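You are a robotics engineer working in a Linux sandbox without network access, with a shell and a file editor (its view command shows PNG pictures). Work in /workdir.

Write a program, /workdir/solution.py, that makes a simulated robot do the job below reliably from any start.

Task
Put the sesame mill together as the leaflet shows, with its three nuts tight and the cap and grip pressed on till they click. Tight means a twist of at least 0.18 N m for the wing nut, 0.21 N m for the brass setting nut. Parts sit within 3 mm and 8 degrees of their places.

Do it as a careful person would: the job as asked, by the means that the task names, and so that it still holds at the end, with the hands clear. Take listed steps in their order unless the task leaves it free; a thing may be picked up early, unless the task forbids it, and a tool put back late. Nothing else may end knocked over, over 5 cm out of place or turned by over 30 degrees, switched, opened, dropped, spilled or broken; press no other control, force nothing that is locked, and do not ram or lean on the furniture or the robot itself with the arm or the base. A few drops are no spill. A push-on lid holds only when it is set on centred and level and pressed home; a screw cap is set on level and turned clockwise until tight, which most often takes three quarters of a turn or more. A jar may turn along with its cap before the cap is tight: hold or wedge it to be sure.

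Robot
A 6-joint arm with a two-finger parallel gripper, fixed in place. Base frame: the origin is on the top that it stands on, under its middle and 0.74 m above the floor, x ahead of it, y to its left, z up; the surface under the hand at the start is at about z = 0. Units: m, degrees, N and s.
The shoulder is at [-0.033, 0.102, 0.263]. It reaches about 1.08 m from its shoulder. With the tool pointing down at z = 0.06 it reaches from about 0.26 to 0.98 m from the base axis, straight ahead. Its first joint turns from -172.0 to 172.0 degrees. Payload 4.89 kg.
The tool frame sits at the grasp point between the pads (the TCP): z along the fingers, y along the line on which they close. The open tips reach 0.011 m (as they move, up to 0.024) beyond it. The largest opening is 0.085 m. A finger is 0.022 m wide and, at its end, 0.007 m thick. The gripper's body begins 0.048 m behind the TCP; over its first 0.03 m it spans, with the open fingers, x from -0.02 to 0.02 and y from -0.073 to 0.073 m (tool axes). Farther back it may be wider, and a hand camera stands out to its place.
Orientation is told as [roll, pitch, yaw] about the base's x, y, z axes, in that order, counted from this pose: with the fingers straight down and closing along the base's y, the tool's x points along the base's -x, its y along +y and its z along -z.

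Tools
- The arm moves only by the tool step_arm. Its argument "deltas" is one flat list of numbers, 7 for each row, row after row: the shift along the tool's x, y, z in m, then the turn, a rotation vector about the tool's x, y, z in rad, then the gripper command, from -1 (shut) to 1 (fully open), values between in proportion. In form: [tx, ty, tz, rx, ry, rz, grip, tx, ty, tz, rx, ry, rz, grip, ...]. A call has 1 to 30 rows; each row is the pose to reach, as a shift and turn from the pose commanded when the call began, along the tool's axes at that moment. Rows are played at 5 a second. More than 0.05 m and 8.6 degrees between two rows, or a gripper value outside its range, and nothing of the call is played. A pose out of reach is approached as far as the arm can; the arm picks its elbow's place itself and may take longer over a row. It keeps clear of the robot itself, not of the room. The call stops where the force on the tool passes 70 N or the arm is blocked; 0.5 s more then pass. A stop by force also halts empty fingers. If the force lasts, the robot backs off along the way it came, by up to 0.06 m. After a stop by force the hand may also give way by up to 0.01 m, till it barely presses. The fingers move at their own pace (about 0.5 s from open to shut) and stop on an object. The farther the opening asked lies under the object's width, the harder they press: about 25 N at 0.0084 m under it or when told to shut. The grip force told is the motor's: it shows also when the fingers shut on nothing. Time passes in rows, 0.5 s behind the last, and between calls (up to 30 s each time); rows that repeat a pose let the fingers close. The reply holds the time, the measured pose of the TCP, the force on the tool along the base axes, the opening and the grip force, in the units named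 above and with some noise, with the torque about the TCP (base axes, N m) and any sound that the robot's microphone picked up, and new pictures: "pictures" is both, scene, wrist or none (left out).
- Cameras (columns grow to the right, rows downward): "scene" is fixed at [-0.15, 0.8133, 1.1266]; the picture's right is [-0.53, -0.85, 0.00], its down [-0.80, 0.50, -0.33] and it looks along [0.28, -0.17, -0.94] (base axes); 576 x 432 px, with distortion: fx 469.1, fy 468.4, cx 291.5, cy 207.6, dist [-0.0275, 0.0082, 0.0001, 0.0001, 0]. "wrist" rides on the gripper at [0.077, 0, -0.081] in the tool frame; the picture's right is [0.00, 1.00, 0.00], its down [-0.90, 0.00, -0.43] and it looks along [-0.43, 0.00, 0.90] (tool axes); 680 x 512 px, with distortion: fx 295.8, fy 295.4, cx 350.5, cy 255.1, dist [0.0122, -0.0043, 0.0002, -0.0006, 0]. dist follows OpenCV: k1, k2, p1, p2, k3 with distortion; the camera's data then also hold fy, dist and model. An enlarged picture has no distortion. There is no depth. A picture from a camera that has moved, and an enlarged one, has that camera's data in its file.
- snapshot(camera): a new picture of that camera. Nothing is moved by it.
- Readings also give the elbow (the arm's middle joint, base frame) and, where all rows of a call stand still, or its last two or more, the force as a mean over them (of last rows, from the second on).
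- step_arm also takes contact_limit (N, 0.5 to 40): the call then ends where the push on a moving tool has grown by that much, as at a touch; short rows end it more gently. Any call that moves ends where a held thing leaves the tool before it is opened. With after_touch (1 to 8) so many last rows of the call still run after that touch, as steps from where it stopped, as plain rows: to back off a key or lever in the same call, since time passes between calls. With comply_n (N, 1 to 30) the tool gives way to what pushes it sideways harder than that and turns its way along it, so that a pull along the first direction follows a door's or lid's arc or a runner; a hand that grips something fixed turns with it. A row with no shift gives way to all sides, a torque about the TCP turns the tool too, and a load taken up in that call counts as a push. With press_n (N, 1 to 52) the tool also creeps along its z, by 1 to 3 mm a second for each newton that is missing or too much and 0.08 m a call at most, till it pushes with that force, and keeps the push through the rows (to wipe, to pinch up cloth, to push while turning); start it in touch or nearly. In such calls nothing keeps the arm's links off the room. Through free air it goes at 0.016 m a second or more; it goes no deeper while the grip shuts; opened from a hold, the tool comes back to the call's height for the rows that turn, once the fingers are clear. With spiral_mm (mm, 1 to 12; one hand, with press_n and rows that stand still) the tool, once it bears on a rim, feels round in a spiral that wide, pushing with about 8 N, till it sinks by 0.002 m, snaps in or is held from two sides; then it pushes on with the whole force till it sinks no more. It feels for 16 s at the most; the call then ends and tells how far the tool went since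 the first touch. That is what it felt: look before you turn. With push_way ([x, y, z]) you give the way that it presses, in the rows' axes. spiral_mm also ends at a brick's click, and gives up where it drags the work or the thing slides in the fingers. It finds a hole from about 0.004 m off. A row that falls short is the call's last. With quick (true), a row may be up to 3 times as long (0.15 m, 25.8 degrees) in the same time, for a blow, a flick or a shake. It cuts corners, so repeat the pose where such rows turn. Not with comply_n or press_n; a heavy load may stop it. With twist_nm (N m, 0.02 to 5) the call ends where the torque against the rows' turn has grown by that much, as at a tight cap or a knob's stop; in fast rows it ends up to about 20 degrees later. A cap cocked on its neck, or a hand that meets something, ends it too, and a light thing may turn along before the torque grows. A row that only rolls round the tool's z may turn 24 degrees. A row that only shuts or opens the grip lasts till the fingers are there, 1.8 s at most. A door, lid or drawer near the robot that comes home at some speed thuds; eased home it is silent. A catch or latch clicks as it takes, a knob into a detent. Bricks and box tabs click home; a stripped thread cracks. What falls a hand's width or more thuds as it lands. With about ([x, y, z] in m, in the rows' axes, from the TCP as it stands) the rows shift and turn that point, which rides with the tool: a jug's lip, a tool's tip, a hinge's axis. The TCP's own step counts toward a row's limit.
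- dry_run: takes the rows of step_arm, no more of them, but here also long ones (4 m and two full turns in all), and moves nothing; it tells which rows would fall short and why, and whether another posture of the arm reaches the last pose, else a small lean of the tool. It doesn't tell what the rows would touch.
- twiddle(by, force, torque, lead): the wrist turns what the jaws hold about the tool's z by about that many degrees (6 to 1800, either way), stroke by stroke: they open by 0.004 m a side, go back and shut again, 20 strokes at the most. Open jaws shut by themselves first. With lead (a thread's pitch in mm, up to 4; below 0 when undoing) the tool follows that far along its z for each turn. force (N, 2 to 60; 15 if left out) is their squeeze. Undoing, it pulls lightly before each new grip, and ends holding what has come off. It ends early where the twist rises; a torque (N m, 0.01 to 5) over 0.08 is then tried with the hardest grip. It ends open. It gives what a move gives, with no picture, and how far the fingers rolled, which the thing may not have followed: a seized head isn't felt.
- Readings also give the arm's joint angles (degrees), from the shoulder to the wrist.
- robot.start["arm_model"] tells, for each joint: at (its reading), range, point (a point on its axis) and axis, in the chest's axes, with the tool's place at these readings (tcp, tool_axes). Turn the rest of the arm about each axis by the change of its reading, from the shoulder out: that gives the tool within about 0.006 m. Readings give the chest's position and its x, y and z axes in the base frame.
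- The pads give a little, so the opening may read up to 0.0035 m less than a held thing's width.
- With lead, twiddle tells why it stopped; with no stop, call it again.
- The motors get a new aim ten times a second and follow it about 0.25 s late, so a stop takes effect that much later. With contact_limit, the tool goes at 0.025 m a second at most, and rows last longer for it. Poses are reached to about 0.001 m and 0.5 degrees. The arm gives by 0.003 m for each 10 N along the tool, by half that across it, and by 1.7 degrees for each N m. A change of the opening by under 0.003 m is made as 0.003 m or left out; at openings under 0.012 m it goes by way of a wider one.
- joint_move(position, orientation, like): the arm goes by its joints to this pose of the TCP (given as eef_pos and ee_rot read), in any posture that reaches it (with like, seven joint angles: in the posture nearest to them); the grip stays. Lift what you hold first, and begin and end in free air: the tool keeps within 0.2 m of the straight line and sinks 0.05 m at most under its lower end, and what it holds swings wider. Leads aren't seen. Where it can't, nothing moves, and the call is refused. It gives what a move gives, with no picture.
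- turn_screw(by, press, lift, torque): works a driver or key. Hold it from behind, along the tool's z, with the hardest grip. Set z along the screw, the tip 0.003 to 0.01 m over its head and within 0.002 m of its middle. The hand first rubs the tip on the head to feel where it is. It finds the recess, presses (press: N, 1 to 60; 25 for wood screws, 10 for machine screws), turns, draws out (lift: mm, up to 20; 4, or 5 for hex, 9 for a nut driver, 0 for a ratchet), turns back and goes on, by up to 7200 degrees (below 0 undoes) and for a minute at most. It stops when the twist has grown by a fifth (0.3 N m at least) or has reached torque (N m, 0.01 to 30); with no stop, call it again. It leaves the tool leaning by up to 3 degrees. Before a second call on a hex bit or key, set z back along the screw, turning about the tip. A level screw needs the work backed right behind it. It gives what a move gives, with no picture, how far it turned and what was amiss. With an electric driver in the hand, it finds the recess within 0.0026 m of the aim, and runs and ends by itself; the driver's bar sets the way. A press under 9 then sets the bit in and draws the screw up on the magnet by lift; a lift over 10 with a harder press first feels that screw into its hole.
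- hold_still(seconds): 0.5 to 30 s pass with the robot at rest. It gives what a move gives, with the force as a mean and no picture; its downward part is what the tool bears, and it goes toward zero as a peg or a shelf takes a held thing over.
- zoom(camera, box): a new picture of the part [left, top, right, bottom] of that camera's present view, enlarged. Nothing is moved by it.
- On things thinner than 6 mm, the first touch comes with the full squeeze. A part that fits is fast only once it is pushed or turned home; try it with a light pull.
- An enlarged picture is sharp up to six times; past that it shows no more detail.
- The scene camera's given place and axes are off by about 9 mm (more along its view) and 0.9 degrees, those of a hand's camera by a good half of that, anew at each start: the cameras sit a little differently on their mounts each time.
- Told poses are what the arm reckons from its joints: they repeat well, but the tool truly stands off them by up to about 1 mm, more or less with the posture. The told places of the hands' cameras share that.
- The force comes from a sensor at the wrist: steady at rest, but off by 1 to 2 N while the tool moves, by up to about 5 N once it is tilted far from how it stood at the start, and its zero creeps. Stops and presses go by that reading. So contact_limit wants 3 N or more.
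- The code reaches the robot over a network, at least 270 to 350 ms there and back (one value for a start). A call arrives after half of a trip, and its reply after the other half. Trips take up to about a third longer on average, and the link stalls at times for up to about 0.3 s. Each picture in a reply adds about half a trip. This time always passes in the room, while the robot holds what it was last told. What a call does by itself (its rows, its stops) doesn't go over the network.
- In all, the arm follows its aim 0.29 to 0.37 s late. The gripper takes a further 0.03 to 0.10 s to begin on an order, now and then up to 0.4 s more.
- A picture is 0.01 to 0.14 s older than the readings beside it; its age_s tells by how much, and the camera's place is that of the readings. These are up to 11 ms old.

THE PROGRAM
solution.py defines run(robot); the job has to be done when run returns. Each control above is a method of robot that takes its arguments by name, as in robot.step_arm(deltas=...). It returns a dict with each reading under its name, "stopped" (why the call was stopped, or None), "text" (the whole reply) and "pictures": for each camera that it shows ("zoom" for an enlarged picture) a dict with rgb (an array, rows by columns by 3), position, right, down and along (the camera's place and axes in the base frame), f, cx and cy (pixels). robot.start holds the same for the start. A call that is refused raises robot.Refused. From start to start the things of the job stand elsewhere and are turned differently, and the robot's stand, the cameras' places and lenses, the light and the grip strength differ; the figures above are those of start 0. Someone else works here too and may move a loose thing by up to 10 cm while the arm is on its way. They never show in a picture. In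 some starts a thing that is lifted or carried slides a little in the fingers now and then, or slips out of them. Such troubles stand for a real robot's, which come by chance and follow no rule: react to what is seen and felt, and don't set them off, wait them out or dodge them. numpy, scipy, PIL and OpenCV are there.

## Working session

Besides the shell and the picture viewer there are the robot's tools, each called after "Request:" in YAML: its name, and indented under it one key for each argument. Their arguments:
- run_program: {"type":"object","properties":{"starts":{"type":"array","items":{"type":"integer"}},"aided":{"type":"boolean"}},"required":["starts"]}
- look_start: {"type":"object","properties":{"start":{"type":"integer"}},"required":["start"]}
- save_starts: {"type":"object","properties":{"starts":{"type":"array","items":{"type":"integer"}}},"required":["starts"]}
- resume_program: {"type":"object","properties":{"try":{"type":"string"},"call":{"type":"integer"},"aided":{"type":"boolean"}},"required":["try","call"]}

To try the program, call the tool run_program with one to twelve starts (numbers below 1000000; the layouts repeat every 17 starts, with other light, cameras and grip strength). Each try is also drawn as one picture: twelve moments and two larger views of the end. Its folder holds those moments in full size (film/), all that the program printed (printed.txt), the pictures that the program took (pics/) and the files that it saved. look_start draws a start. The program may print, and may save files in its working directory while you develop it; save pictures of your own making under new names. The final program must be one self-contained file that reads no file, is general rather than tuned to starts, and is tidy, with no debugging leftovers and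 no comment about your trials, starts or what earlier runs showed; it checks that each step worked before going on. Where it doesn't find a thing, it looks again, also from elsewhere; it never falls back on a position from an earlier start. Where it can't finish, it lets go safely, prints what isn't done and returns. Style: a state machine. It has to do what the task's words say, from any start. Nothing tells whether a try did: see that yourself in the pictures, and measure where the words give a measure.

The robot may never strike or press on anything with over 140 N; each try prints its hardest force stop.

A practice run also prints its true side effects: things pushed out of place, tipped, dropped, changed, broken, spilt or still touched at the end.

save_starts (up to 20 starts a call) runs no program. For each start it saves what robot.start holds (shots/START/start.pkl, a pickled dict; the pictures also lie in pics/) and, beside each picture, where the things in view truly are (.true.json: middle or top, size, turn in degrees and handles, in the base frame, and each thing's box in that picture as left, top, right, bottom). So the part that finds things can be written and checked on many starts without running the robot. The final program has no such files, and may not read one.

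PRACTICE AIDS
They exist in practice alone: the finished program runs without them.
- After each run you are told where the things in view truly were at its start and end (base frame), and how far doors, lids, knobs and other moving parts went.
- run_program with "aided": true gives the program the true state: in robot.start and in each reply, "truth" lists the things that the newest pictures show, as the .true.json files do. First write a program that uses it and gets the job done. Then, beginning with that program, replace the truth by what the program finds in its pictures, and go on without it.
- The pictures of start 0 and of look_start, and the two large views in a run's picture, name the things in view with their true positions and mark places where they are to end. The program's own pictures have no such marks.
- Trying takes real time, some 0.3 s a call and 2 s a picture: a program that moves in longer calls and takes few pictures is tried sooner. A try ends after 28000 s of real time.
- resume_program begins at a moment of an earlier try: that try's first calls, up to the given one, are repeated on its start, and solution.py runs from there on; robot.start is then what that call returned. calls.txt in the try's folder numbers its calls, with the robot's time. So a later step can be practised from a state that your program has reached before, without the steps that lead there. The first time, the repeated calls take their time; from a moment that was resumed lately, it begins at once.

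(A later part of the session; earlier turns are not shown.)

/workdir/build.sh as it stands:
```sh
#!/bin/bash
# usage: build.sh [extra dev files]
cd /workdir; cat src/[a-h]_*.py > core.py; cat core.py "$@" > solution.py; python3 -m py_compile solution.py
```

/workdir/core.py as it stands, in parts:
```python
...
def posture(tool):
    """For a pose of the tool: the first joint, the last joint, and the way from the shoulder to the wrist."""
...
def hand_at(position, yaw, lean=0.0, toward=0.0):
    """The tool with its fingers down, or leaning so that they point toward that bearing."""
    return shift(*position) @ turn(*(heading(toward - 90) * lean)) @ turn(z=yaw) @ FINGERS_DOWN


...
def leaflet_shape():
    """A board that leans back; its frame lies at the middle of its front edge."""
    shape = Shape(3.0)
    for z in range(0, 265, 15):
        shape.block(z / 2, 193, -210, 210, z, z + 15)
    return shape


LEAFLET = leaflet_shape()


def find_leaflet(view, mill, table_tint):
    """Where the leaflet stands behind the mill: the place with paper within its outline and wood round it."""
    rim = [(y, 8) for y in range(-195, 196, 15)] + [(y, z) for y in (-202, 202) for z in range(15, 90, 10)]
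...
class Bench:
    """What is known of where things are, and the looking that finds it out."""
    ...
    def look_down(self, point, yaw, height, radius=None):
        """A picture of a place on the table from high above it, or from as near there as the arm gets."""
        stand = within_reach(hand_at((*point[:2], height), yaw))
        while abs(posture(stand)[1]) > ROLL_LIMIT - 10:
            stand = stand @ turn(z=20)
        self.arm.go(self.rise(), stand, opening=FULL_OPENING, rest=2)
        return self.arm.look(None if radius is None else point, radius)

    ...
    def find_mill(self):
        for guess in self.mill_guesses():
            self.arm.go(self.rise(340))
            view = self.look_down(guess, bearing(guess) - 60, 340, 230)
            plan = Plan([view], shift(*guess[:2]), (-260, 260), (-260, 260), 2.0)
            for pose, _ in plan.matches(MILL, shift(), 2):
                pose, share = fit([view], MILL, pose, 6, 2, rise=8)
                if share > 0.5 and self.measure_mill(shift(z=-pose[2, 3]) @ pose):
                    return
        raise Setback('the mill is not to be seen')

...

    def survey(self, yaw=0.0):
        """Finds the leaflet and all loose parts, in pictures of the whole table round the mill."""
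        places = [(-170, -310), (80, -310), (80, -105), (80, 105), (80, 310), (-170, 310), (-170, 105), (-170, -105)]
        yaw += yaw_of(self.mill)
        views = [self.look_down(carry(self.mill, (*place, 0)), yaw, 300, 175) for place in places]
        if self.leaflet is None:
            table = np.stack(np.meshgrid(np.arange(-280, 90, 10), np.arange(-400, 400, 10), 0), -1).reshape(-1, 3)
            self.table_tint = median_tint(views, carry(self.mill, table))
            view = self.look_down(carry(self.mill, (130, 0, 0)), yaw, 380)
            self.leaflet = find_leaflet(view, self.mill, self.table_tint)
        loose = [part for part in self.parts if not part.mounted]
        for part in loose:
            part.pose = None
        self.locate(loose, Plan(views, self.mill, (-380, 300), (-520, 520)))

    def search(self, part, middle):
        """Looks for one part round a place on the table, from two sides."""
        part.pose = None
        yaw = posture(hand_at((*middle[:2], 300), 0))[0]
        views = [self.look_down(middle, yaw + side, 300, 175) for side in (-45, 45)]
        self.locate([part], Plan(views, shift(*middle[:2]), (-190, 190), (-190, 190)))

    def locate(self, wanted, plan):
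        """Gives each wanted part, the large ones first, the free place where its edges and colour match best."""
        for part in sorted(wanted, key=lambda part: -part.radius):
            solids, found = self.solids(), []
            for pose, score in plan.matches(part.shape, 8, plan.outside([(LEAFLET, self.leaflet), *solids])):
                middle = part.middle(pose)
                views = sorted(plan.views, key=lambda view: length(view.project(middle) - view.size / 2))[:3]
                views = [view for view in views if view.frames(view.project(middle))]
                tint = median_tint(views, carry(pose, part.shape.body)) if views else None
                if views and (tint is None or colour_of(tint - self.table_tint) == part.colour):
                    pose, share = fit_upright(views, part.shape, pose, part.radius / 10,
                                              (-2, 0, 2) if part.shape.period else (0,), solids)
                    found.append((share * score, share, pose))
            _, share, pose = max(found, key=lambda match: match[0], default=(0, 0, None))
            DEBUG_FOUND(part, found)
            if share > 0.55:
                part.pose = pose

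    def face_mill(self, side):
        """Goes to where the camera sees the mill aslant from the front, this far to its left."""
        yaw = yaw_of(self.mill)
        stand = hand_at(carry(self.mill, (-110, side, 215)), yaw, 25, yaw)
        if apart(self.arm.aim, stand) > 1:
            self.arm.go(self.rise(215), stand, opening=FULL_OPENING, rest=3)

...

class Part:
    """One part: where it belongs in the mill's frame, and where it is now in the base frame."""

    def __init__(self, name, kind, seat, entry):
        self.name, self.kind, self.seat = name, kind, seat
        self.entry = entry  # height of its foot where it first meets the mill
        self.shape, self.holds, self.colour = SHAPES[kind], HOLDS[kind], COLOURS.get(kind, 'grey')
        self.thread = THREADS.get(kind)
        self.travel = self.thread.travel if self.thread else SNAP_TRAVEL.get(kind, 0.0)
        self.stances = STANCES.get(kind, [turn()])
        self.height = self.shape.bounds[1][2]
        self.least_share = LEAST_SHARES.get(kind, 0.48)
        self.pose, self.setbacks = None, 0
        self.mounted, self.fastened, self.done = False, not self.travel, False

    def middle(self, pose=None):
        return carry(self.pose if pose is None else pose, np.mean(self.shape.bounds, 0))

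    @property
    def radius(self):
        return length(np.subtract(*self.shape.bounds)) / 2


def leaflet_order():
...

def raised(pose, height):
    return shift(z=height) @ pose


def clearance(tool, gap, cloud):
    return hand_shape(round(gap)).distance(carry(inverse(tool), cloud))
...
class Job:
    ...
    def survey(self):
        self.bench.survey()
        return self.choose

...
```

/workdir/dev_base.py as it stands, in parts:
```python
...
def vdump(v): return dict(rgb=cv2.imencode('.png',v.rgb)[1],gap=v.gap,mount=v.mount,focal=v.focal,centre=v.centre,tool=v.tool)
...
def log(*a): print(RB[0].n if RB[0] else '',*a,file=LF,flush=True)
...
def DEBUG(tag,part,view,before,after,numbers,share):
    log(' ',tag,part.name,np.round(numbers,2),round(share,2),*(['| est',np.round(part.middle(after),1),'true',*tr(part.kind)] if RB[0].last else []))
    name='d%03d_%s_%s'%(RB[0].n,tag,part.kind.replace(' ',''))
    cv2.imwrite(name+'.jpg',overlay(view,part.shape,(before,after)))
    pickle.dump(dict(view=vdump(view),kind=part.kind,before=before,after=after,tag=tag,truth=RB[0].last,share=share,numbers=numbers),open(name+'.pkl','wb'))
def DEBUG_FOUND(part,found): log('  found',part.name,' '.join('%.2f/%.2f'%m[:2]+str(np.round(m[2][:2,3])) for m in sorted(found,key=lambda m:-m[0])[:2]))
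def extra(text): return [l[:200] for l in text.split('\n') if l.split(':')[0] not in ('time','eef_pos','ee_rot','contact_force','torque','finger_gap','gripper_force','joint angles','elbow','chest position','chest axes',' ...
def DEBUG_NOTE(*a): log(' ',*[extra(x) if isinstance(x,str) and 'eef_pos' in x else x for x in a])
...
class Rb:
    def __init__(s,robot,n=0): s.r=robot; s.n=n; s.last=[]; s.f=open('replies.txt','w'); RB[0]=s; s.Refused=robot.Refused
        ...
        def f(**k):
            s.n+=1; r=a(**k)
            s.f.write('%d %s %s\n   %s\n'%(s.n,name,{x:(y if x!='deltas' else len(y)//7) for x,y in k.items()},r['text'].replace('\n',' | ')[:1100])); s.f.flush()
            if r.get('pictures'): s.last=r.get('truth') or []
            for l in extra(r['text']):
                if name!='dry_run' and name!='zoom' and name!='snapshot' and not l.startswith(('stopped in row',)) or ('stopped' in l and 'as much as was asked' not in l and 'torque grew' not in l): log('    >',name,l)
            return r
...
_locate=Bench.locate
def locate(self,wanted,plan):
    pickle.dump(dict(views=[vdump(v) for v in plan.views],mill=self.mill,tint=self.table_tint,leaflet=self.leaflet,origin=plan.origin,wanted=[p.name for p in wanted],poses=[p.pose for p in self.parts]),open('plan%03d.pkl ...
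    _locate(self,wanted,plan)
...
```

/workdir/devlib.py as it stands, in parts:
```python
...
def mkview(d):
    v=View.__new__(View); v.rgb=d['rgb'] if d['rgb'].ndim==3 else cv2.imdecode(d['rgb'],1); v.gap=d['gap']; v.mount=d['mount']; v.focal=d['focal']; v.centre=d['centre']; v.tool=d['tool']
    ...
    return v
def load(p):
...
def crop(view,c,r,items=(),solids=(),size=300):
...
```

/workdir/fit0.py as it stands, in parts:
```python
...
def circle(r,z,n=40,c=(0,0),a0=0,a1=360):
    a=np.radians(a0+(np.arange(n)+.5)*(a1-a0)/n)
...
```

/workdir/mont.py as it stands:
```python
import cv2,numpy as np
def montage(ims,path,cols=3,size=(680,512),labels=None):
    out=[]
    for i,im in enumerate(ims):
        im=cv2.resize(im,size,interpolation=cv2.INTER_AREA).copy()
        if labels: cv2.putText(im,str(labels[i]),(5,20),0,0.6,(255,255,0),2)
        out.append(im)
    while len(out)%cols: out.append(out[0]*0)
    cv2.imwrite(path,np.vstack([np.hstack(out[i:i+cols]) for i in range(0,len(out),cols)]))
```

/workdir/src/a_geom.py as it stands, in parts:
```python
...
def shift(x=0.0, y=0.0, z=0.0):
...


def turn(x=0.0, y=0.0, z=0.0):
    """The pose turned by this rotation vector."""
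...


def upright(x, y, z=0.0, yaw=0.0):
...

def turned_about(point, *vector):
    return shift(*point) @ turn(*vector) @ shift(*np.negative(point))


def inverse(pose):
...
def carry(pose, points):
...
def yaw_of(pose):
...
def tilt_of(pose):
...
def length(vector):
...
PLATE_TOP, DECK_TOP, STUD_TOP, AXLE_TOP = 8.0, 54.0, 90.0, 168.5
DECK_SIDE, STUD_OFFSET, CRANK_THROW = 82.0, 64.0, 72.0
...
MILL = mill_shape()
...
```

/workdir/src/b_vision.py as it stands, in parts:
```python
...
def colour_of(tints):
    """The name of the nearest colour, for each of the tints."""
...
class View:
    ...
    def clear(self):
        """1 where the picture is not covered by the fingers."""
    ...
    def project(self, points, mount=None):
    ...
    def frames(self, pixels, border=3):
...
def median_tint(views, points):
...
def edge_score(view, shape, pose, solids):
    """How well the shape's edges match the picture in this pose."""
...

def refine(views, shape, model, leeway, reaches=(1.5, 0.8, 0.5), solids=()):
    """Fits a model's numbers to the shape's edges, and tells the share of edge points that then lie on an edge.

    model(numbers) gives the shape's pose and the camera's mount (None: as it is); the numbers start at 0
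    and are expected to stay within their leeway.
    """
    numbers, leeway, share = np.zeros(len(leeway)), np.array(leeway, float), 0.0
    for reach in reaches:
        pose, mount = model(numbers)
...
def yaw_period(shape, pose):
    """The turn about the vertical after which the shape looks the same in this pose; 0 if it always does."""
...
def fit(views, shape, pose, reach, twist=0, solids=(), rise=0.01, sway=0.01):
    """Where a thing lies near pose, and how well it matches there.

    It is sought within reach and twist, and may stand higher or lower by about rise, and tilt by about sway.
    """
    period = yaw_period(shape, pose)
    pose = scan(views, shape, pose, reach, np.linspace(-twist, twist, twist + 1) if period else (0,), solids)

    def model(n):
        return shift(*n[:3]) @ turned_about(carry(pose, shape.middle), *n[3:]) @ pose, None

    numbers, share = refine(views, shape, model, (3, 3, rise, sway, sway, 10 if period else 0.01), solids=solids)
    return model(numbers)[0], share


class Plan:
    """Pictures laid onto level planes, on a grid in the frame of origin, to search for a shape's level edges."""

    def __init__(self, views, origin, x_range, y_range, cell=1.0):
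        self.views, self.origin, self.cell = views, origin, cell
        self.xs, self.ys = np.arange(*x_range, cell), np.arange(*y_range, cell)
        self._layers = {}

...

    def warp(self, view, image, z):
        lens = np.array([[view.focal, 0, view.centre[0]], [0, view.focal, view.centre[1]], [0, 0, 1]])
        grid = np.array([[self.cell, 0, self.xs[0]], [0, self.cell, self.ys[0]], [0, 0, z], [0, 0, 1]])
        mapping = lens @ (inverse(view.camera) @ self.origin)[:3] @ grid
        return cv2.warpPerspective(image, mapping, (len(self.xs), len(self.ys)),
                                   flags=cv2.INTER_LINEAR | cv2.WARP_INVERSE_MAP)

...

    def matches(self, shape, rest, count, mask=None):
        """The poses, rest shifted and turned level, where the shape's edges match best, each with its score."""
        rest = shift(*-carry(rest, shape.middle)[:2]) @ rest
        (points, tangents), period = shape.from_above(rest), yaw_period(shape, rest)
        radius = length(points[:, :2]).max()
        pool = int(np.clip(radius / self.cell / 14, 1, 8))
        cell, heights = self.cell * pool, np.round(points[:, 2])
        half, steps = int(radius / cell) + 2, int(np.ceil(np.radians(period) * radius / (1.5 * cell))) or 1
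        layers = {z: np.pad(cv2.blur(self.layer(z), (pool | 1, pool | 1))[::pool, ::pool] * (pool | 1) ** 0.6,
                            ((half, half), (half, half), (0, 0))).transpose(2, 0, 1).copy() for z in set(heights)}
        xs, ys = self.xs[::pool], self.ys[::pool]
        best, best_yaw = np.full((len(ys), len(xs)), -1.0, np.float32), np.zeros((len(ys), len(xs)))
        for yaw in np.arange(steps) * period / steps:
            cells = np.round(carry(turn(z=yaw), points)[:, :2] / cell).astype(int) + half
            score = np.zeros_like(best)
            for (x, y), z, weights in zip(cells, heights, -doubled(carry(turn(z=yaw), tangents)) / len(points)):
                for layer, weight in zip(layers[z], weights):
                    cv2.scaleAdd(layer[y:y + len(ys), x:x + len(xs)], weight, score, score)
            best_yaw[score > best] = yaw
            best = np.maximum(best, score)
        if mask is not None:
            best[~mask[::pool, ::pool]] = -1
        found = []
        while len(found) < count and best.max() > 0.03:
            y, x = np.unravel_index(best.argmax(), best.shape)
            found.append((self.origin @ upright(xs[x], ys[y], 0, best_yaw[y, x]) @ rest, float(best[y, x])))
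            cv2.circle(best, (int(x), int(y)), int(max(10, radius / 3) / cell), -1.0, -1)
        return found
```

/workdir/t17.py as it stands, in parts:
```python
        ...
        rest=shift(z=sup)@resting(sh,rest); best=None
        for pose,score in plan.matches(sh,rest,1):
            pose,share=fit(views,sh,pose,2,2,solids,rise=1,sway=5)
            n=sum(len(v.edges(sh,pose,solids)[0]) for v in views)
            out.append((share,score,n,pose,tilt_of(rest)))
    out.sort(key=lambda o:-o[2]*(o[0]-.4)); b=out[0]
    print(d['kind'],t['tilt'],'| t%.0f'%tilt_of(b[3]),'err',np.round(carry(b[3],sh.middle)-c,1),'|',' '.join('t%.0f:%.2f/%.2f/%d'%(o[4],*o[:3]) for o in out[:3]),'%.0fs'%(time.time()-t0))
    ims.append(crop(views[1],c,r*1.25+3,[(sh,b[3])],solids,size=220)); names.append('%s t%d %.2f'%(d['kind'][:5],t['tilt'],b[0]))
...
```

View /workdir/tmp/a.png

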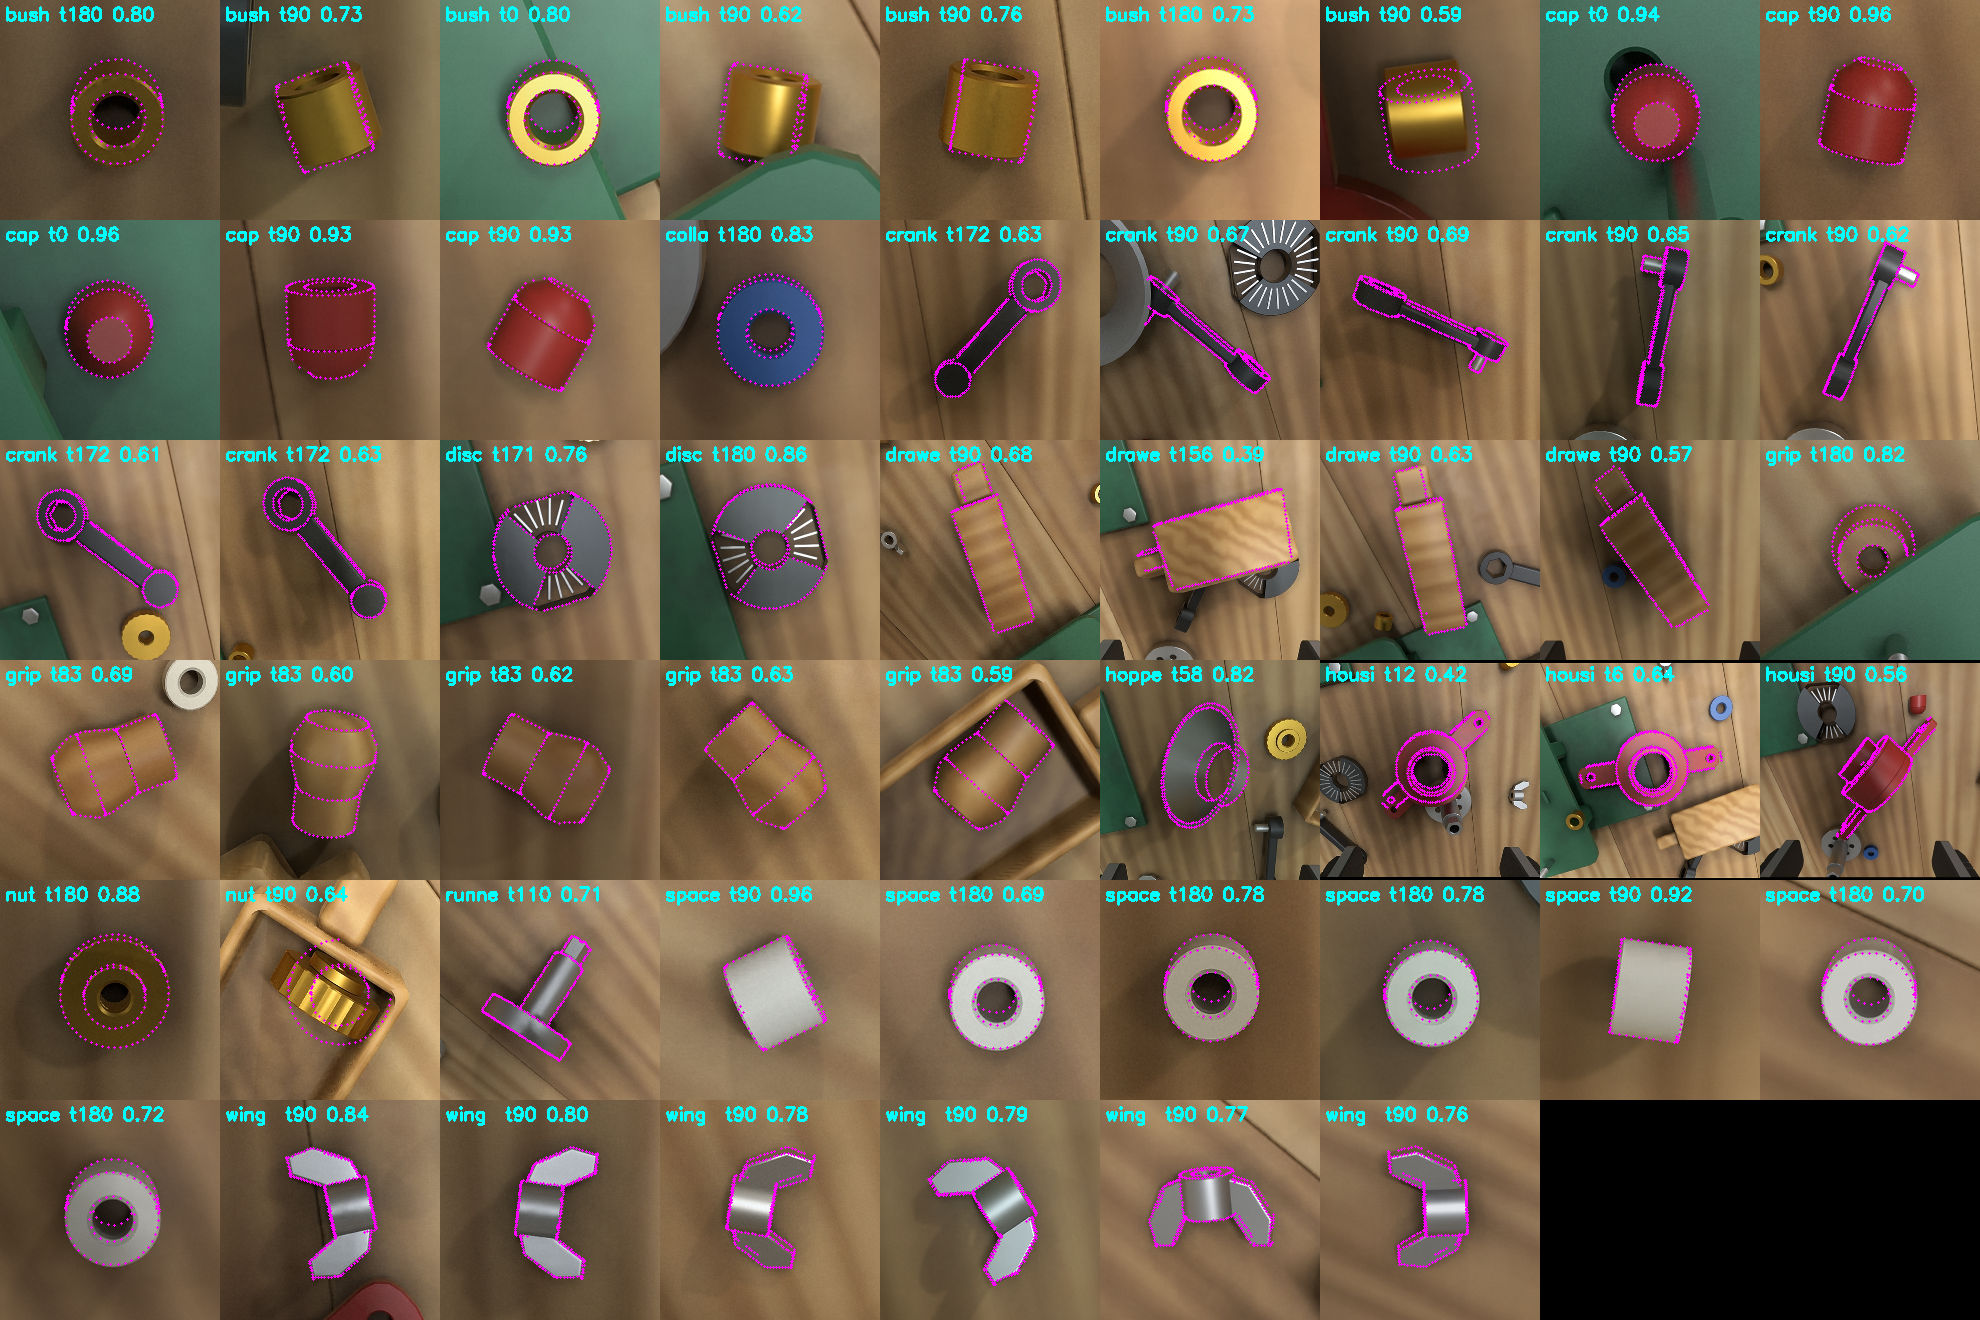

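```bash
cd /workdir; python3 - <<'E'
s=open('t17.py').read()
s=s.replace('''        for pose,score in plan.matches(sh,rest,1):
''','''        for pose,score in [(turned_about(carry(p,sh.middle),0,0,a)@p,sc) for p,sc in plan.matches(sh,rest,1) for a in ((0,90) if yaw_period(sh,rest)==360 and r<25 else (0,))]:
''').replace("fit(views,sh,pose,2,2,solids","fit(views,sh,pose,2.5,6,solids")
s=s.replace("            out.append((share,score,n","            score=np.mean([edge_score(v,sh,pose,solids) for v in views])\n            out.append((share,score,n").replace("-o[2]*(o[0]-.4)","-o[0]*o[1]")
s=s.replace("'err',np.round(carry(b[3],sh.middle)-c,1)","'err %.1f'%length(carry(b[3],sh.middle)-c)").replace(",'%.0fs'%(time.time()-t0)","").replace("'t%.0f:%.2f/%.2f/%d'%(o[4],*o[:3])","'t%.0f:%.2f/%.2f'%(o[4],*o[:2])")
open('t17.py','w').write(s)
E
python3 t17.py bush cap crank drawer nut spacer disc grip
```

```text
bush 180 | t1 err 1.7 | t0:0.78/0.50 t90:0.57/0.19 t90:0.49/0.17
bush 90 | t90 err 0.7 | t90:0.86/0.41 t90:0.67/0.22 t0:0.55/0.16
bush 0 | t1 err 0.7 | t0:0.79/0.59 t90:0.46/0.20 t90:0.45/0.19
bush 90 | t90 err 1.5 | t90:0.89/0.40 t90:0.62/0.25 t0:0.46/0.15
bush 90 | t89 err 0.4 | t90:0.94/0.41 t90:0.79/0.18 t0:0.56/0.17
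bush 180 | t1 err 1.4 | t0:0.73/0.63 t90:0.49/0.22 t90:0.43/0.21
bush 90 | t90 err 0.6 | t90:0.89/0.45 t90:0.59/0.26 t0:0.56/0.21
cap 0 | t0 err 1.5 | t0:0.93/0.49 t180:0.83/0.44 t90:0.61/0.18
cap 90 | t88 err 2.2 | t90:0.94/0.41 t180:0.70/0.25 t0:0.56/0.25
cap 0 | t0 err 0.9 | t0:0.96/0.56 t180:0.84/0.50 t90:0.47/0.20
cap 90 | t90 err 0.3 | t90:0.93/0.38 t0:0.47/0.21 t180:0.44/0.19
cap 90 | t89 err 2.1 | t90:0.93/0.41 t180:0.56/0.29 t0:0.48/0.29
crank 172 | t170 err 2.4 | t172:0.64/0.57 t0:0.49/0.46 t90:0.28/0.15
crank 90 | t90 err 11.0 | t90:0.67/0.43 t90:0.65/0.43 t172:0.43/0.15
crank 90 | t91 err 1.0 | t90:0.70/0.46 t90:0.68/0.44 t172:0.47/0.15
crank 90 | t90 err 0.8 | t90:0.65/0.47 t90:0.64/0.44 t172:0.29/0.16
crank 90 | t89 err 0.9 | t90:0.61/0.50 t90:0.60/0.46 t172:0.29/0.16
crank 172 | t172 err 0.7 | t172:0.61/0.60 t0:0.50/0.53 t90:0.20/0.21
crank 172 | t171 err 0.5 | t172:0.64/0.52 t0:0.56/0.43 t90:0.35/0.17
disc 171 | t172 err 0.8 | t180:0.82/0.63 t0:0.60/0.54 t90:0.30/0.13
disc 180 | t179 err 1.1 | t180:0.85/0.66 t0:0.64/0.57 t90:0.31/0.19
drawer 90 | t90 err 1.2 | t90:0.64/0.46 t90:0.64/0.45 t180:0.41/0.25
drawer 156 | t178 err 10.6 | t180:0.44/0.31 t0:0.26/0.20 t90:0.25/0.11
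drawer 90 | t89 err 0.8 | t90:0.61/0.48 t90:0.60/0.48 t0:0.22/0.16
drawer 90 | t90 err 1.8 | t90:0.58/0.47 t90:0.54/0.44 t0:0.21/0.13
grip 180 | t178 err 1.5 | t180:0.83/0.29 t0:0.57/0.12 t83:0.31/0.08
grip 83 | t85 err 1.6 | t83:0.70/0.28 t0:0.45/0.16 t180:0.42/0.11
grip 83 | t83 err 1.2 | t83:0.60/0.27 t0:0.32/0.16 t180:0.37/0.12
grip 83 | t83 err 1.3 | t83:0.60/0.27 t180:0.32/0.12 t0:0.23/0.15
grip 83 | t82 err 1.4 | t83:0.67/0.26 t0:0.46/0.15 t180:0.36/0.09
grip 83 | t83 err 1.7 | t83:0.60/0.27 t0:0.49/0.27 t180:0.47/0.20
nut 180 | t179 err 1.3 | t180:0.89/0.59 t0:0.83/0.57 t90:0.34/0.06
nut 90 | t176 err 14.3 | t180:0.63/0.20 t90:0.60/0.17 t0:0.57/0.14
spacer 90 | t90 err 1.0 | t90:0.95/0.39 t0:0.47/0.18 t90:0.36/0.12
spacer 180 | t1 err 1.8 | t0:0.70/0.57 t90:0.44/0.17 t90:0.40/0.15
spacer 180 | t1 err 1.1 | t0:0.78/0.47 t90:0.44/0.13 t90:0.40/0.12
spacer 180 | t1 err 1.0 | t0:0.79/0.60 t90:0.44/0.18 t90:0.42/0.16
spacer 90 | t90 err 0.6 | t90:0.92/0.42 t0:0.34/0.15 t90:0.34/0.10
spacer 180 | t1 err 0.3 | t0:0.70/0.50 t90:0.36/0.13 t90:0.34/0.13
spacer 180 | t1 err 0.4 | t0:0.72/0.49 t90:0.39/0.14 t90:0.33/0.13
```

```bash
cd /workdir; cat > sub.py <<'E'
def sub(f,a,b):
    s=open(f).read(); assert s.count(a)==1,(f,a,s.count(a)); open(f,'w').write(s.replace(a,b))
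def between(f,a,b,new):
    s=open(f).read(); i=s.index(a); j=s.index(b,i) if b else len(s); open(f,'w').write(s[:i]+new+s[j:])
A,B,C,D,E,F,G,H=['src/'+n+'.py' for n in 'a_geom b_vision c_arm d_scene e_parts f_hand g_fit h_job'.split()]
E
python3 - <<'X'
from sub import *
sub(A,'''def turned_about(''','''def raised(pose, height):
    return shift(z=height) @ pose


def turned_about(''')
sub(F,'''def raised(pose, height):
    return shift(z=height) @ pose


''','')
sub(B,'''    numbers, share = refine(views, shape, model, (3, 3, rise, sway, sway, 10 if period else 0.01), solids=solids)
    return model(numbers)[0], share
''','''    leeway = 3, 3, rise, sway, sway, 10 if period else 0.01
    numbers, share = refine(views, shape, model, leeway, (5, 3.5, 2.3) * (sway > 1) + FINE_REACHES, solids)
    return model(numbers)[0], share


class Match(NamedTuple):
    """How well a thing in this pose fits some pictures: merit counts the strength of the edges as well."""
    pose: np.ndarray
    share: float
    merit: float


def match(views, shape, pose, reach, solids, **leeway):
    pose, share = fit(views, shape, pose, reach, 4, solids, **leeway)
    return Match(pose, share, share * np.mean([edge_score(view, shape, pose, solids) for view in views]))


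def best_first(matches):
    return sorted(matches, key=lambda found: -found.merit)
''')
sub(B,'reaches=(1.5, 0.8, 0.5), solids=()):','reaches=FINE_REACHES, solids=()):')
sub(B,'''295.8

''','''295.8
FINE_REACHES = 1.5, 0.8, 0.5
''')
between(B,'    def __init__(self, views, origin, x_range','    def warp(','''    def __init__(self, views, origin, x_range, y_range, cell=1.0, margin=0.0):
        self.views, self.origin, self.cell = views, origin, cell
        self.xs, self.ys = (np.arange(low - margin, high + margin, cell) for low, high in (x_range, y_range))
        self.within = np.outer(self.ys == self.ys.clip(*y_range), self.xs == self.xs.clip(*x_range))
        self._layers = {}

    def free_cells(self, solids):
        """The cells within the ranges where none of the (shape, pose) solids stands."""
        covered, size = np.zeros(self.within.shape, np.uint8), round(9 / self.cell)
        for shape, pose in solids:
            points = carry(inverse(self.origin) @ pose, shape.cloud)
            cells = (points[np.abs(points[:, 2] - 16) < 15, :2] - (self.xs[0], self.ys[0])) / self.cell
            for x, y in np.unique(np.round(cells).astype(int), axis=0):
                cv2.circle(covered, (int(x), int(y)), size // 4, 1, -1)
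        covered = cv2.morphologyEx(covered, cv2.MORPH_CLOSE, np.ones((size, size)))
        outlines, _ = cv2.findContours(covered, cv2.RETR_EXTERNAL, cv2.CHAIN_APPROX_SIMPLE)
        return self.within & (cv2.drawContours(covered, outlines, -1, 1, -1) == 0)

''')
sub(B,'cell, heights = self.cell * pool, np.round(points[:, 2])','cell, heights = self.cell * pool, 2 * np.round(points[:, 2] / 2)')
sub(B,'def matches(self, shape, rest, count, mask=None):','def matches(self, shape, rest, count, free=None):')
sub(B,'''where the shape's edges match best, each with its score."""''','''where the shape's edges match best on the free cells."""''')
sub(B,'''        if mask is not None:
            best[~mask[::pool, ::pool]] = -1''','''        if free is not None:
            best[~free[::pool, ::pool]] = -1''')
sub(B,'found.append((self.origin @ upright(xs[x], ys[y], 0, best_yaw[y, x]) @ rest, float(best[y, x])))','found.append(self.origin @ upright(xs[x], ys[y], 0, best_yaw[y, x]) @ rest)')
sub(D,'for pose, _ in plan.matches(MILL','for pose in plan.matches(MILL')
sub(D,'''LEAFLET = leaflet_shape()
''','''LEAFLET = leaflet_shape()
# Where a loose part may come to lie, in the mill's frame: the height, and the ranges of x and y.
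TABLE = 0.0, (-380, 300), (-520, 520)
FLOORS = [TABLE, (PLATE_TOP, (-124, 64), (-60, 60)), (DECK_TOP, (-50, 58), (-DECK_SIDE, DECK_SIDE))]
''')
between(D,'    def survey(self','    def face_mill(','''    def survey(self, yaw=0.0):
        """Finds the leaflet and the loose parts that stand upright; gives its pictures of the whole table."""
        places = [(-170, -310), (80, -310), (80, -105), (80, 105), (80, 310), (-170, 310), (-170, 105), (-170, -105)]
        yaw += yaw_of(self.mill)
        views = [self.look_down(carry(self.mill, (*place, 0)), yaw, 300, 175) for place in places]
        if self.leaflet is None:
            table = np.stack(np.meshgrid(np.arange(-280, 90, 10), np.arange(-400, 400, 10), 0), -1).reshape(-1, 3)
            self.table_tint = median_tint(views, carry(self.mill, table))
            view = self.look_down(carry(self.mill, (130, 0, 0)), yaw, 380)
            self.leaflet = find_leaflet(view, self.mill, self.table_tint)
        self.locate(views)
        return views

    def locate(self, views):
        """Gives each loose part, the large ones first, the free place on the table where it matches best."""
        loose, plan = [part for part in self.parts if not part.mounted], Plan(views, self.mill, *TABLE[1:])
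        for part in loose:
            part.pose = None
        for part in sorted(loose, key=lambda part: -part.radius):
            found = best_first(self.matches(part, part.shape, plan, [shift()], 8))
            DEBUG_FOUND(part, found)
            if found and found[0].share > 0.55:
                part.pose = found[0].pose

    def matches(self, part, shape, plan, rests, count):
        """Places on a plan that have the part's colour, and its edges as it lies in one of the rests."""
        solids = self.solids(but=part)
        free = plan.free_cells([(LEAFLET, self.leaflet), *solids])
        for pose in [pose for rest in rests for pose in plan.matches(shape, rest, count, free)]:
            middle, body = part.middle(pose), carry(pose, part.shape.body)
            views = sorted(plan.views, key=lambda view: length(view.project(middle) - view.size / 2))[:3]
            views = [view for view in views if view.frames(view.project(middle))]
            tint = median_tint(views, body[body[:, 2] >= np.quantile(body[:, 2], 0.6)]) if views else None
            if views and (tint is None or colour_of(tint - self.table_tint) == part.colour):
                squat = part.radius < 15 and yaw_period(shape, pose) > shape.period
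                for angle in (0, 90) if squat else (0,):
                    yield match(views, shape, turned_about(middle, 0, 0, angle) @ pose, 1 + part.radius / 12, solids)

    def matches_near(self, part, views, middle, reach, count, cell):
        """The part's matches within reach of a place, on the table or on the mill and whichever way up."""
        found, middle = [], carry(inverse(self.mill), middle)
        for z, *ranges in FLOORS:
            xs, ys = (np.clip(span, mean - reach, mean + reach) for span, mean in zip(ranges, middle))
            if np.ptp(xs) and np.ptp(ys):
                plan = Plan(views, raised(self.mill, z), xs, ys, cell, part.radius)
                found += self.matches(part, part.shape.whole, plan, part.rests, count)
        return best_first(found)

    def search(self, part, middle):
        """Looks for a part round a place, from two sides."""
        yaw = posture(hand_at((*middle[:2], 300), 0))[0]
        self.hunt(part, [self.look_down(middle, yaw + side, 300, 175) for side in (-45, 45)], middle, 170)

    def hunt(self, part, views, middle, reach):
        """Examines the places that look most like the part in these pictures, till one of them holds it."""
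        part.pose, tried = None, []
        found = self.matches_near(part, views, middle, reach, 4, 1.0)
        DEBUG_FOUND(part, found)
        for guess in [part.middle(guess.pose) for guess in found if guess.share > part.least_share - 0.1]:
            if part.pose is None and len(tried) < 3 and all(length((guess - old)[:2]) > part.radius for old in tried):
                tried.append(guess)
                part.pose = self.examine(part, guess)

    def examine(self, part, middle):
        """How the part lies at this place, seen from near by and three sides; None if it isn't there."""
        yaw, height = posture(hand_at(middle, 0))[0], middle[2] + 95 + part.radius / 2
        views = [self.look_down(middle, yaw + side, height, part.radius + 22) for side in (120, 0, -120)]
        return self.judge(part, views, middle)

    def judge(self, part, views, middle):
        found = self.matches_near(part, views, middle, 8 + part.radius / 4, 1, max(0.5, part.radius / 50))
        DEBUG_FOUND(part, found)
        if not found:
            return None
        propped = match(views, part.shape.whole, found[0].pose, 1, self.solids(but=part), rise=5, sway=10)
        best = propped if propped.merit > 1.3 * found[0].merit else found[0]
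        DEBUG('examine', part, views[1], found[0].pose, best.pose, [found[0].merit, propped.merit], best.share)
        return best.pose if best.share > part.least_share + 0.04 and best.merit > 0.1 else None

''')
sub(E,'''

class Part:''','''
# The other ways in which a part may lie after a fall; a plain ring is the same either way up.
ON_SIDE, ON_OTHER_SIDE, ON_HEAD = turn(x=90), turn(x=-90), turn(x=180)
TUMBLES = {'drawer': [ON_SIDE, ON_OTHER_SIDE, ON_HEAD, turn(y=90)],
           'bush': [ON_SIDE], 'spacer': [ON_SIDE], 'collar': [ON_SIDE],
           'disc': [ON_SIDE, turn(y=90), ON_HEAD],
           'runner': [turn(x=110)],
           'housing': [ON_SIDE @ turn(z=roll) for roll in (-20, 0, 20)] + [ON_HEAD],
           'wing nut': [ON_SIDE @ turn(z=roll) for roll in (-18, 18)],
           'hopper': [turn(x=58), ON_HEAD],
           'crank': [turn(y=2.8) @ ON_SIDE, turn(y=2.8) @ ON_OTHER_SIDE, turn(y=-8) @ ON_HEAD],
           'nut': [ON_SIDE, ON_HEAD], 'cap': [ON_SIDE, ON_HEAD], 'grip': [turn(x=83), ON_HEAD]}


class Part:''')
sub(E,'''        self.height = self''','''        self.rests = [raised(rest, -carry(rest, self.shape.cloud)[:, 2].min()) for rest in [turn(), *TUMBLES[kind]]]
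        self.height = self''')
sub(E,'np.mean(self.shape.bounds, 0))','self.shape.middle)')
s=open('dev_base.py').read()
i=s.index('def DEBUG_FOUND'); j=s.index('def extra')
s=s[:i]+'''def DEBUG_FOUND(part,found): log('  found',part.name,' '.join('%.2f/%.2f'%(m.merit,m.share)+str(np.round(part.middle(m.pose)))+'t%.0f'%tilt_of(m.pose) for m in found[:3]))
'''+s[j:]
i=s.index('def locate('); j=s.index('_print=')
s=s[:i]+'''def keep(self,tag,views,**k): pickle.dump(dict(views=[vdump(v) for v in views],mill=self.mill,tint=self.table_tint,leaflet=self.leaflet,poses=[p.pose for p in self.parts],truth=RB[0].last,**k),open('%s%03d.pkl'%(tag,RB[0].n),'wb'))
def locate(self,views): keep(self,'plan',views); _locate(self,views)
Bench.locate=locate
_near=Bench.matches_near
def near(self,part,views,middle,*a): keep(self,'near',views,name=part.name,middle=middle,args=a); return _near(self,part,views,middle,*a)
Bench.matches_near=near
'''+s[j:]
open('dev_base.py','w').write(s)
X
./build.sh dev_base.py
cat > t18.py <<'E'
from devlib import *
import glob,sys,time
from mont import montage
OUT=[]
core.DEBUG_FOUND=lambda part,found: OUT.append(found)
core.DEBUG=lambda tag,part,view,a,b,n,share: OUT.append(n)
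fs=sorted(glob.glob('runs/026_*/drop*.pkl'),key=lambda f:f.split('_')[-1])
fmt=lambda m,p,c:'t%.0f:%.2f/%.2f@%.0f'%(tilt_of(m.pose),m.merit,m.share,length(p.middle(m.pose)-c))
def one(f):
    d=pickle.load(open(f,'rb')); t=d['truth']; c=np.multiply(t['centre'],1000)
    if c[2]<0 or (len(sys.argv)>1 and d['kind'] not in sys.argv[1:]): return
    b=Bench(None,leaflet_order()); b.mill,b.table_tint,b.leaflet=d['mill'],d['tint'],d['leaflet']
    for p,q in zip(b.parts,d['poses']): p.pose=q
    p=next(p for p in b.parts if p.name==d['name']); t0=time.time()
    far=b.matches_near(p,[mkview(v) for v in d['far']],d['mid'],170,4,1.0); t1=time.time()
    rank=[i for i,m in enumerate(far) if length((p.middle(m.pose)-c)[:2])<8+p.radius/4]
    wrong=[m for m in far if length((p.middle(m.pose)-c)[:2])>p.radius]
    OUT.clear(); pose=b.judge(p,[mkview(v) for v in d['close']],c+(2,-2,0))
    return '%s %d | far r%s %s w %s | close %s %s prop %s %.0f+%.0fs'%(p.kind,t['tilt'],rank[:1],fmt(far[rank[0]],p,c) if rank else '-',fmt(wrong[0],p,c) if wrong else '-','NONE' if pose is None else 't%.0f@%.0f'%(tilt_of(pose),length(p.middle(pose)-c)),' '.join(fmt(m,p,c) for m in OUT[0][:2]),'%.2f'%OUT[1][1] if len(OUT)>1 else '',t1-t0,time.time()-t1)
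from multiprocessing import Pool
cv2.setNumThreads(1)
for r in Pool(2).imap(one,fs):
    if r: print(r)
E
OMP_NUM_THREADS=1 python3 t18.py
```

```text
bush 180 | far r[0] t0:0.81/0.91@2 w - | close t0@1 t0:0.40/0.79@1 t90:0.11/0.59@2 prop 0.39 1+1s
bush 90 | far r[0] t90:0.52/0.85@1 w - | close t90@1 t90:0.39/0.93@1 t90:0.16/0.71@2 prop 0.34 1+1s
bush 0 | far r[] - w - | close t0@1 t0:0.46/0.76@1 t90:0.11/0.50@2 prop 0.48 0+2s
bush 90 | far r[0] t90:0.35/0.74@1 w - | close t90@1 t90:0.25/0.68@1 t90:0.16/0.69@2 prop 0.27 1+2s
bush 90 | far r[0] t90:0.49/0.86@0 w - | close t90@1 t90:0.38/0.91@1 t90:0.13/0.74@1 prop 0.32 1+1s
bush 180 | far r[] - w - | close t0@1 t0:0.46/0.73@1 t90:0.10/0.49@1 prop 0.45 0+1s
bush 90 | far r[0] t90:0.47/0.84@1 w - | close t90@1 t90:0.40/0.88@1 t90:0.11/0.47@2 prop 0.41 1+1s
cap 0 | far r[0] t0:0.77/0.92@1 w - | close t0@1 t0:0.43/0.86@1 t180:0.19/0.57@1 prop 0.46 2+2s
cap 90 | far r[0] t90:0.36/0.67@1 w - | close t88@2 t90:0.27/0.74@1 t0:0.15/0.60@1 prop 0.39 1+2s
cap 0 | far r[0] t0:0.85/0.95@1 w - | close t0@0 t0:0.49/0.90@0 t180:0.20/0.51@0 prop 0.54 1+2s
cap 90 | far r[0] t90:0.35/0.65@1 w - | close t90@0 t90:0.33/0.88@0 t0:0.09/0.44@0 prop 0.35 1+2s
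cap 90 | far r[0] t0:0.44/0.72@1 w - | close t89@2 t90:0.28/0.74@1 t90:0.13/0.52@1 prop 0.38 1+2s
collar 180 | far r[0] t0:0.87/0.96@0 w - | close t0@0 t0:0.51/0.83@0 t90:0.02/0.30@7 prop 0.48 1+1s
crank 172 | far r[0] t172:0.50/0.69@3 w t90:0.07/0.31@134 | close t172@2 t172:0.33/0.59@2 t0:0.20/0.48@6 prop 0.36 5+6s
crank 90 | far r[0] t90:0.42/0.68@11 w - | close t90@11 t90:0.28/0.63@11 t90:0.27/0.61@2 prop 0.30 8+5s
crank 90 | far r[0] t90:0.45/0.75@1 w - | close t90@1 t90:0.30/0.66@1 t90:0.25/0.60@12 prop 0.32 5+6s
crank 90 | far r[0] t90:0.45/0.76@1 w - | close t90@1 t90:0.27/0.59@1 t90:0.24/0.56@12 prop 0.31 4+5s
crank 90 | far r[0] t90:0.48/0.76@1 w t90:0.10/0.34@132 | close t90@1 t90:0.31/0.64@1 t90:0.22/0.50@12 prop 0.32 8+5s
crank 172 | far r[0] t172:0.57/0.77@1 w - | close t172@0 t172:0.36/0.60@0 t0:0.22/0.48@5 prop 0.36 5+4s
crank 172 | far r[0] t172:0.52/0.70@1 w - | close t172@0 t172:0.33/0.64@0 t0:0.23/0.54@5 prop 0.33 4+4s
disc 171 | far r[0] t180:0.42/0.63@4 w t0:0.02/0.24@187 | close t171@1 t180:0.28/0.58@4 t0:0.17/0.44@4 prop 0.55 5+3s
disc 180 | far r[0] t180:0.56/0.77@1 w - | close t180@1 t180:0.58/0.87@1 t0:0.38/0.67@1 prop 0.57 4+3s
drawer 90 | far r[0] t90:0.44/0.76@2 w - | close t90@1 t90:0.30/0.65@1 t90:0.27/0.60@1 prop 0.29 5+5s
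drawer 156 | far r[0] t180:0.22/0.57@10 w - | close NONE t180:0.08/0.30@10 t0:0.05/0.26@10 prop 0.09 4+4s
drawer 90 | far r[0] t90:0.52/0.78@0 w - | close t90@0 t90:0.24/0.51@0 t90:0.24/0.48@0 prop 0.28 7+6s
drawer 90 | far r[0] t90:0.36/0.69@2 w - | close t90@2 t90:0.28/0.58@2 t90:0.25/0.55@2 prop 0.25 3+6s
grip 180 | far r[] - w t83:0.12/0.52@82 | close NONE  prop  2+0s
grip 83 | far r[0] t83:0.22/0.65@2 w t83:0.05/0.31@177 | close t83@2 t83:0.17/0.64@2 t0:0.07/0.42@7 prop 0.19 2+2s
grip 83 | far r[0] t83:0.33/0.76@2 w t83:0.06/0.51@32 | close t83@1 t83:0.16/0.62@1 t0:0.05/0.35@8 prop 0.15 3+2s
grip 83 | far r[0] t83:0.22/0.61@1 w t0:0.08/0.32@117 | close t83@1 t83:0.16/0.62@1 t0:0.04/0.28@8 prop 0.15 2+2s
grip 83 | far r[0] t83:0.23/0.66@2 w t180:0.11/0.38@115 | close t83@1 t83:0.18/0.68@1 t0:0.05/0.40@8 prop 0.17 2+2s
grip 83 | far r[] - w - | close NONE  prop  1+0s
hopper 58 | far r[] - w t180:0.01/0.15@80 | close NONE  prop  1+0s
housing 12 | far r[0] t0:0.25/0.47@7 w - | close t8@2 t0:0.15/0.43@7 t180:0.08/0.36@7 prop 0.29 7+6s
housing 6 | far r[0] t0:0.30/0.51@8 w - | close t6@1 t0:0.27/0.48@2 t0:0.21/0.40@8 prop 0.56 11+8s
housing 90 | far r[0] t90:0.35/0.54@1 w - | close t91@0 t90:0.22/0.46@1 t90:0.21/0.47@0 prop 0.33 8+10s
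nut 180 | far r[0] t180:0.71/0.92@2 w - | close t180@1 t180:0.50/0.85@1 t0:0.26/0.53@2 prop 0.52 3+2s
nut 90 | far r[] - w - | close NONE  prop  1+0s
runner 110 | far r[] - w - | close t110@0 t110:0.29/0.72@0 t0:0.01/0.24@25 prop 0.30 1+4s
spacer 90 | far r[0] t90:0.53/0.86@1 w - | close t90@1 t90:0.31/0.83@1 t0:0.06/0.39@3 prop 0.37 1+1s
spacer 180 | far r[0] t0:0.70/0.83@2 w t90:0.21/0.54@75 | close t0@1 t0:0.38/0.68@1 t90:0.07/0.44@2 prop 0.42 2+1s
spacer 180 | far r[0] t0:0.79/0.92@1 w t90:0.46/0.80@222 | close t0@1 t0:0.36/0.77@1 t90:0.06/0.44@2 prop 0.37 2+1s
spacer 180 | far r[0] t0:0.79/0.87@1 w t90:0.24/0.60@61 | close t0@0 t0:0.43/0.74@0 t90:0.08/0.45@2 prop 0.46 2+1s
spacer 90 | far r[0] t90:0.61/0.91@0 w t0:0.21/0.43@211 | close t90@0 t90:0.33/0.79@0 t0:0.05/0.32@3 prop 0.39 1+1s
spacer 180 | far r[0] t0:0.68/0.79@0 w t90:0.12/0.52@121 | close t0@0 t0:0.35/0.70@0 t90:0.05/0.37@3 prop 0.34 1+1s
spacer 180 | far r[0] t0:0.58/0.76@1 w - | close t0@0 t0:0.36/0.73@0 t90:0.06/0.39@3 prop 0.36 1+1s
wing nut 90 | far r[0] t90:0.51/0.82@2 w t90:0.09/0.41@172 | close t90@1 t90:0.36/0.84@1 t90:0.16/0.62@1 prop 0.36 4+3s
wing nut 90 | far r[0] t90:0.54/0.83@2 w - | close t90@1 t90:0.33/0.78@1 t90:0.15/0.58@1 prop 0.35 4+3s
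wing nut 90 | far r[0] t90:0.31/0.73@1 w t90:0.19/0.43@201 | close t90@1 t90:0.27/0.76@1 t90:0.14/0.60@1 prop 0.27 6+3s
wing nut 90 | far r[0] t90:0.49/0.79@1 w t90:0.12/0.55@129 | close t90@1 t90:0.32/0.78@1 t90:0.17/0.59@0 prop 0.32 5+3s
wing nut 90 | far r[0] t90:0.32/0.68@0 w - | close t90@0 t90:0.30/0.71@0 t90:0.13/0.47@1 prop 0.32 4+3s
wing nut 90 | far r[0] t90:0.31/0.64@1 w - | close t90@0 t90:0.30/0.75@0 t90:0.12/0.50@0 prop 0.31 3+3s
```

```bash
cd /workdir; cat > t19.py <<'E'
from devlib import *
import glob
from mont import montage
fs=sorted(glob.glob('runs/026_*/drop*.pkl'),key=lambda f:f.split('_')[-1]); ims=[]; names=[]
for f in fs:
    d=pickle.load(open(f,'rb')); t=d['truth']; c=np.multiply(t['centre'],1000)
    if c[2]<0 or d['kind'] not in ('bush','runner','hopper'): continue
    p=next(p for p in leaflet_order() if p.name==d['name']); far=[mkview(v) for v in d['far']]
    pts=c+np.random.default_rng(0).uniform(-1,1,(200,3))*p.radius*.3
    tt=median_tint(far,pts)
    print(d['kind'],t['tilt'],np.round(carry(inverse(d['mill']),c)),None if tt is None else (tt-d['tint'],colour_of(tt-d['tint'])),[bool(v.frames(v.project(c))) for v in far])
    for v in far: ims.append(crop(v,c,p.radius*2+10,size=200)); names.append('%s %d'%(d['kind'],t['tilt']))
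montage(ims,'tmp/a.png',6,(200,200),names)
E
python3 t19.py
```

```text
bush 180 [-265.   72.    7.] (array([-0.01, -0.01]), np.str_('table')) [True, True]
bush 90 [-248.  174.    8.] (array([ 0.05, -0.56]), np.str_('brass')) [True, True]
bush 0 [-46.  28.  61.] (array([-0.26,  0.14]), np.str_('grey')) [True, True]
bush 90 [-36. -82.   8.] (array([ 0.05, -0.59]), np.str_('brass')) [True, True]
bush 90 [-206.  131.    8.] (array([ 0.06, -0.63]), np.str_('brass')) [True, True]
bush 180 [-178.    0.    7.] (array([ 0.02, -0.09]), np.str_('wood')) [True, True]
bush 90 [-97. 281.   8.] (array([-0.02, -0.44]), np.str_('brass')) [True, True]
hopper 58 [-195.   13.   30.] (array([-0.14,  0.19]), np.str_('grey')) [True, True]
runner 110 [-114. -346.   19.] (array([-0.14,  0.21]), np.str_('grey')) [True, True]
```

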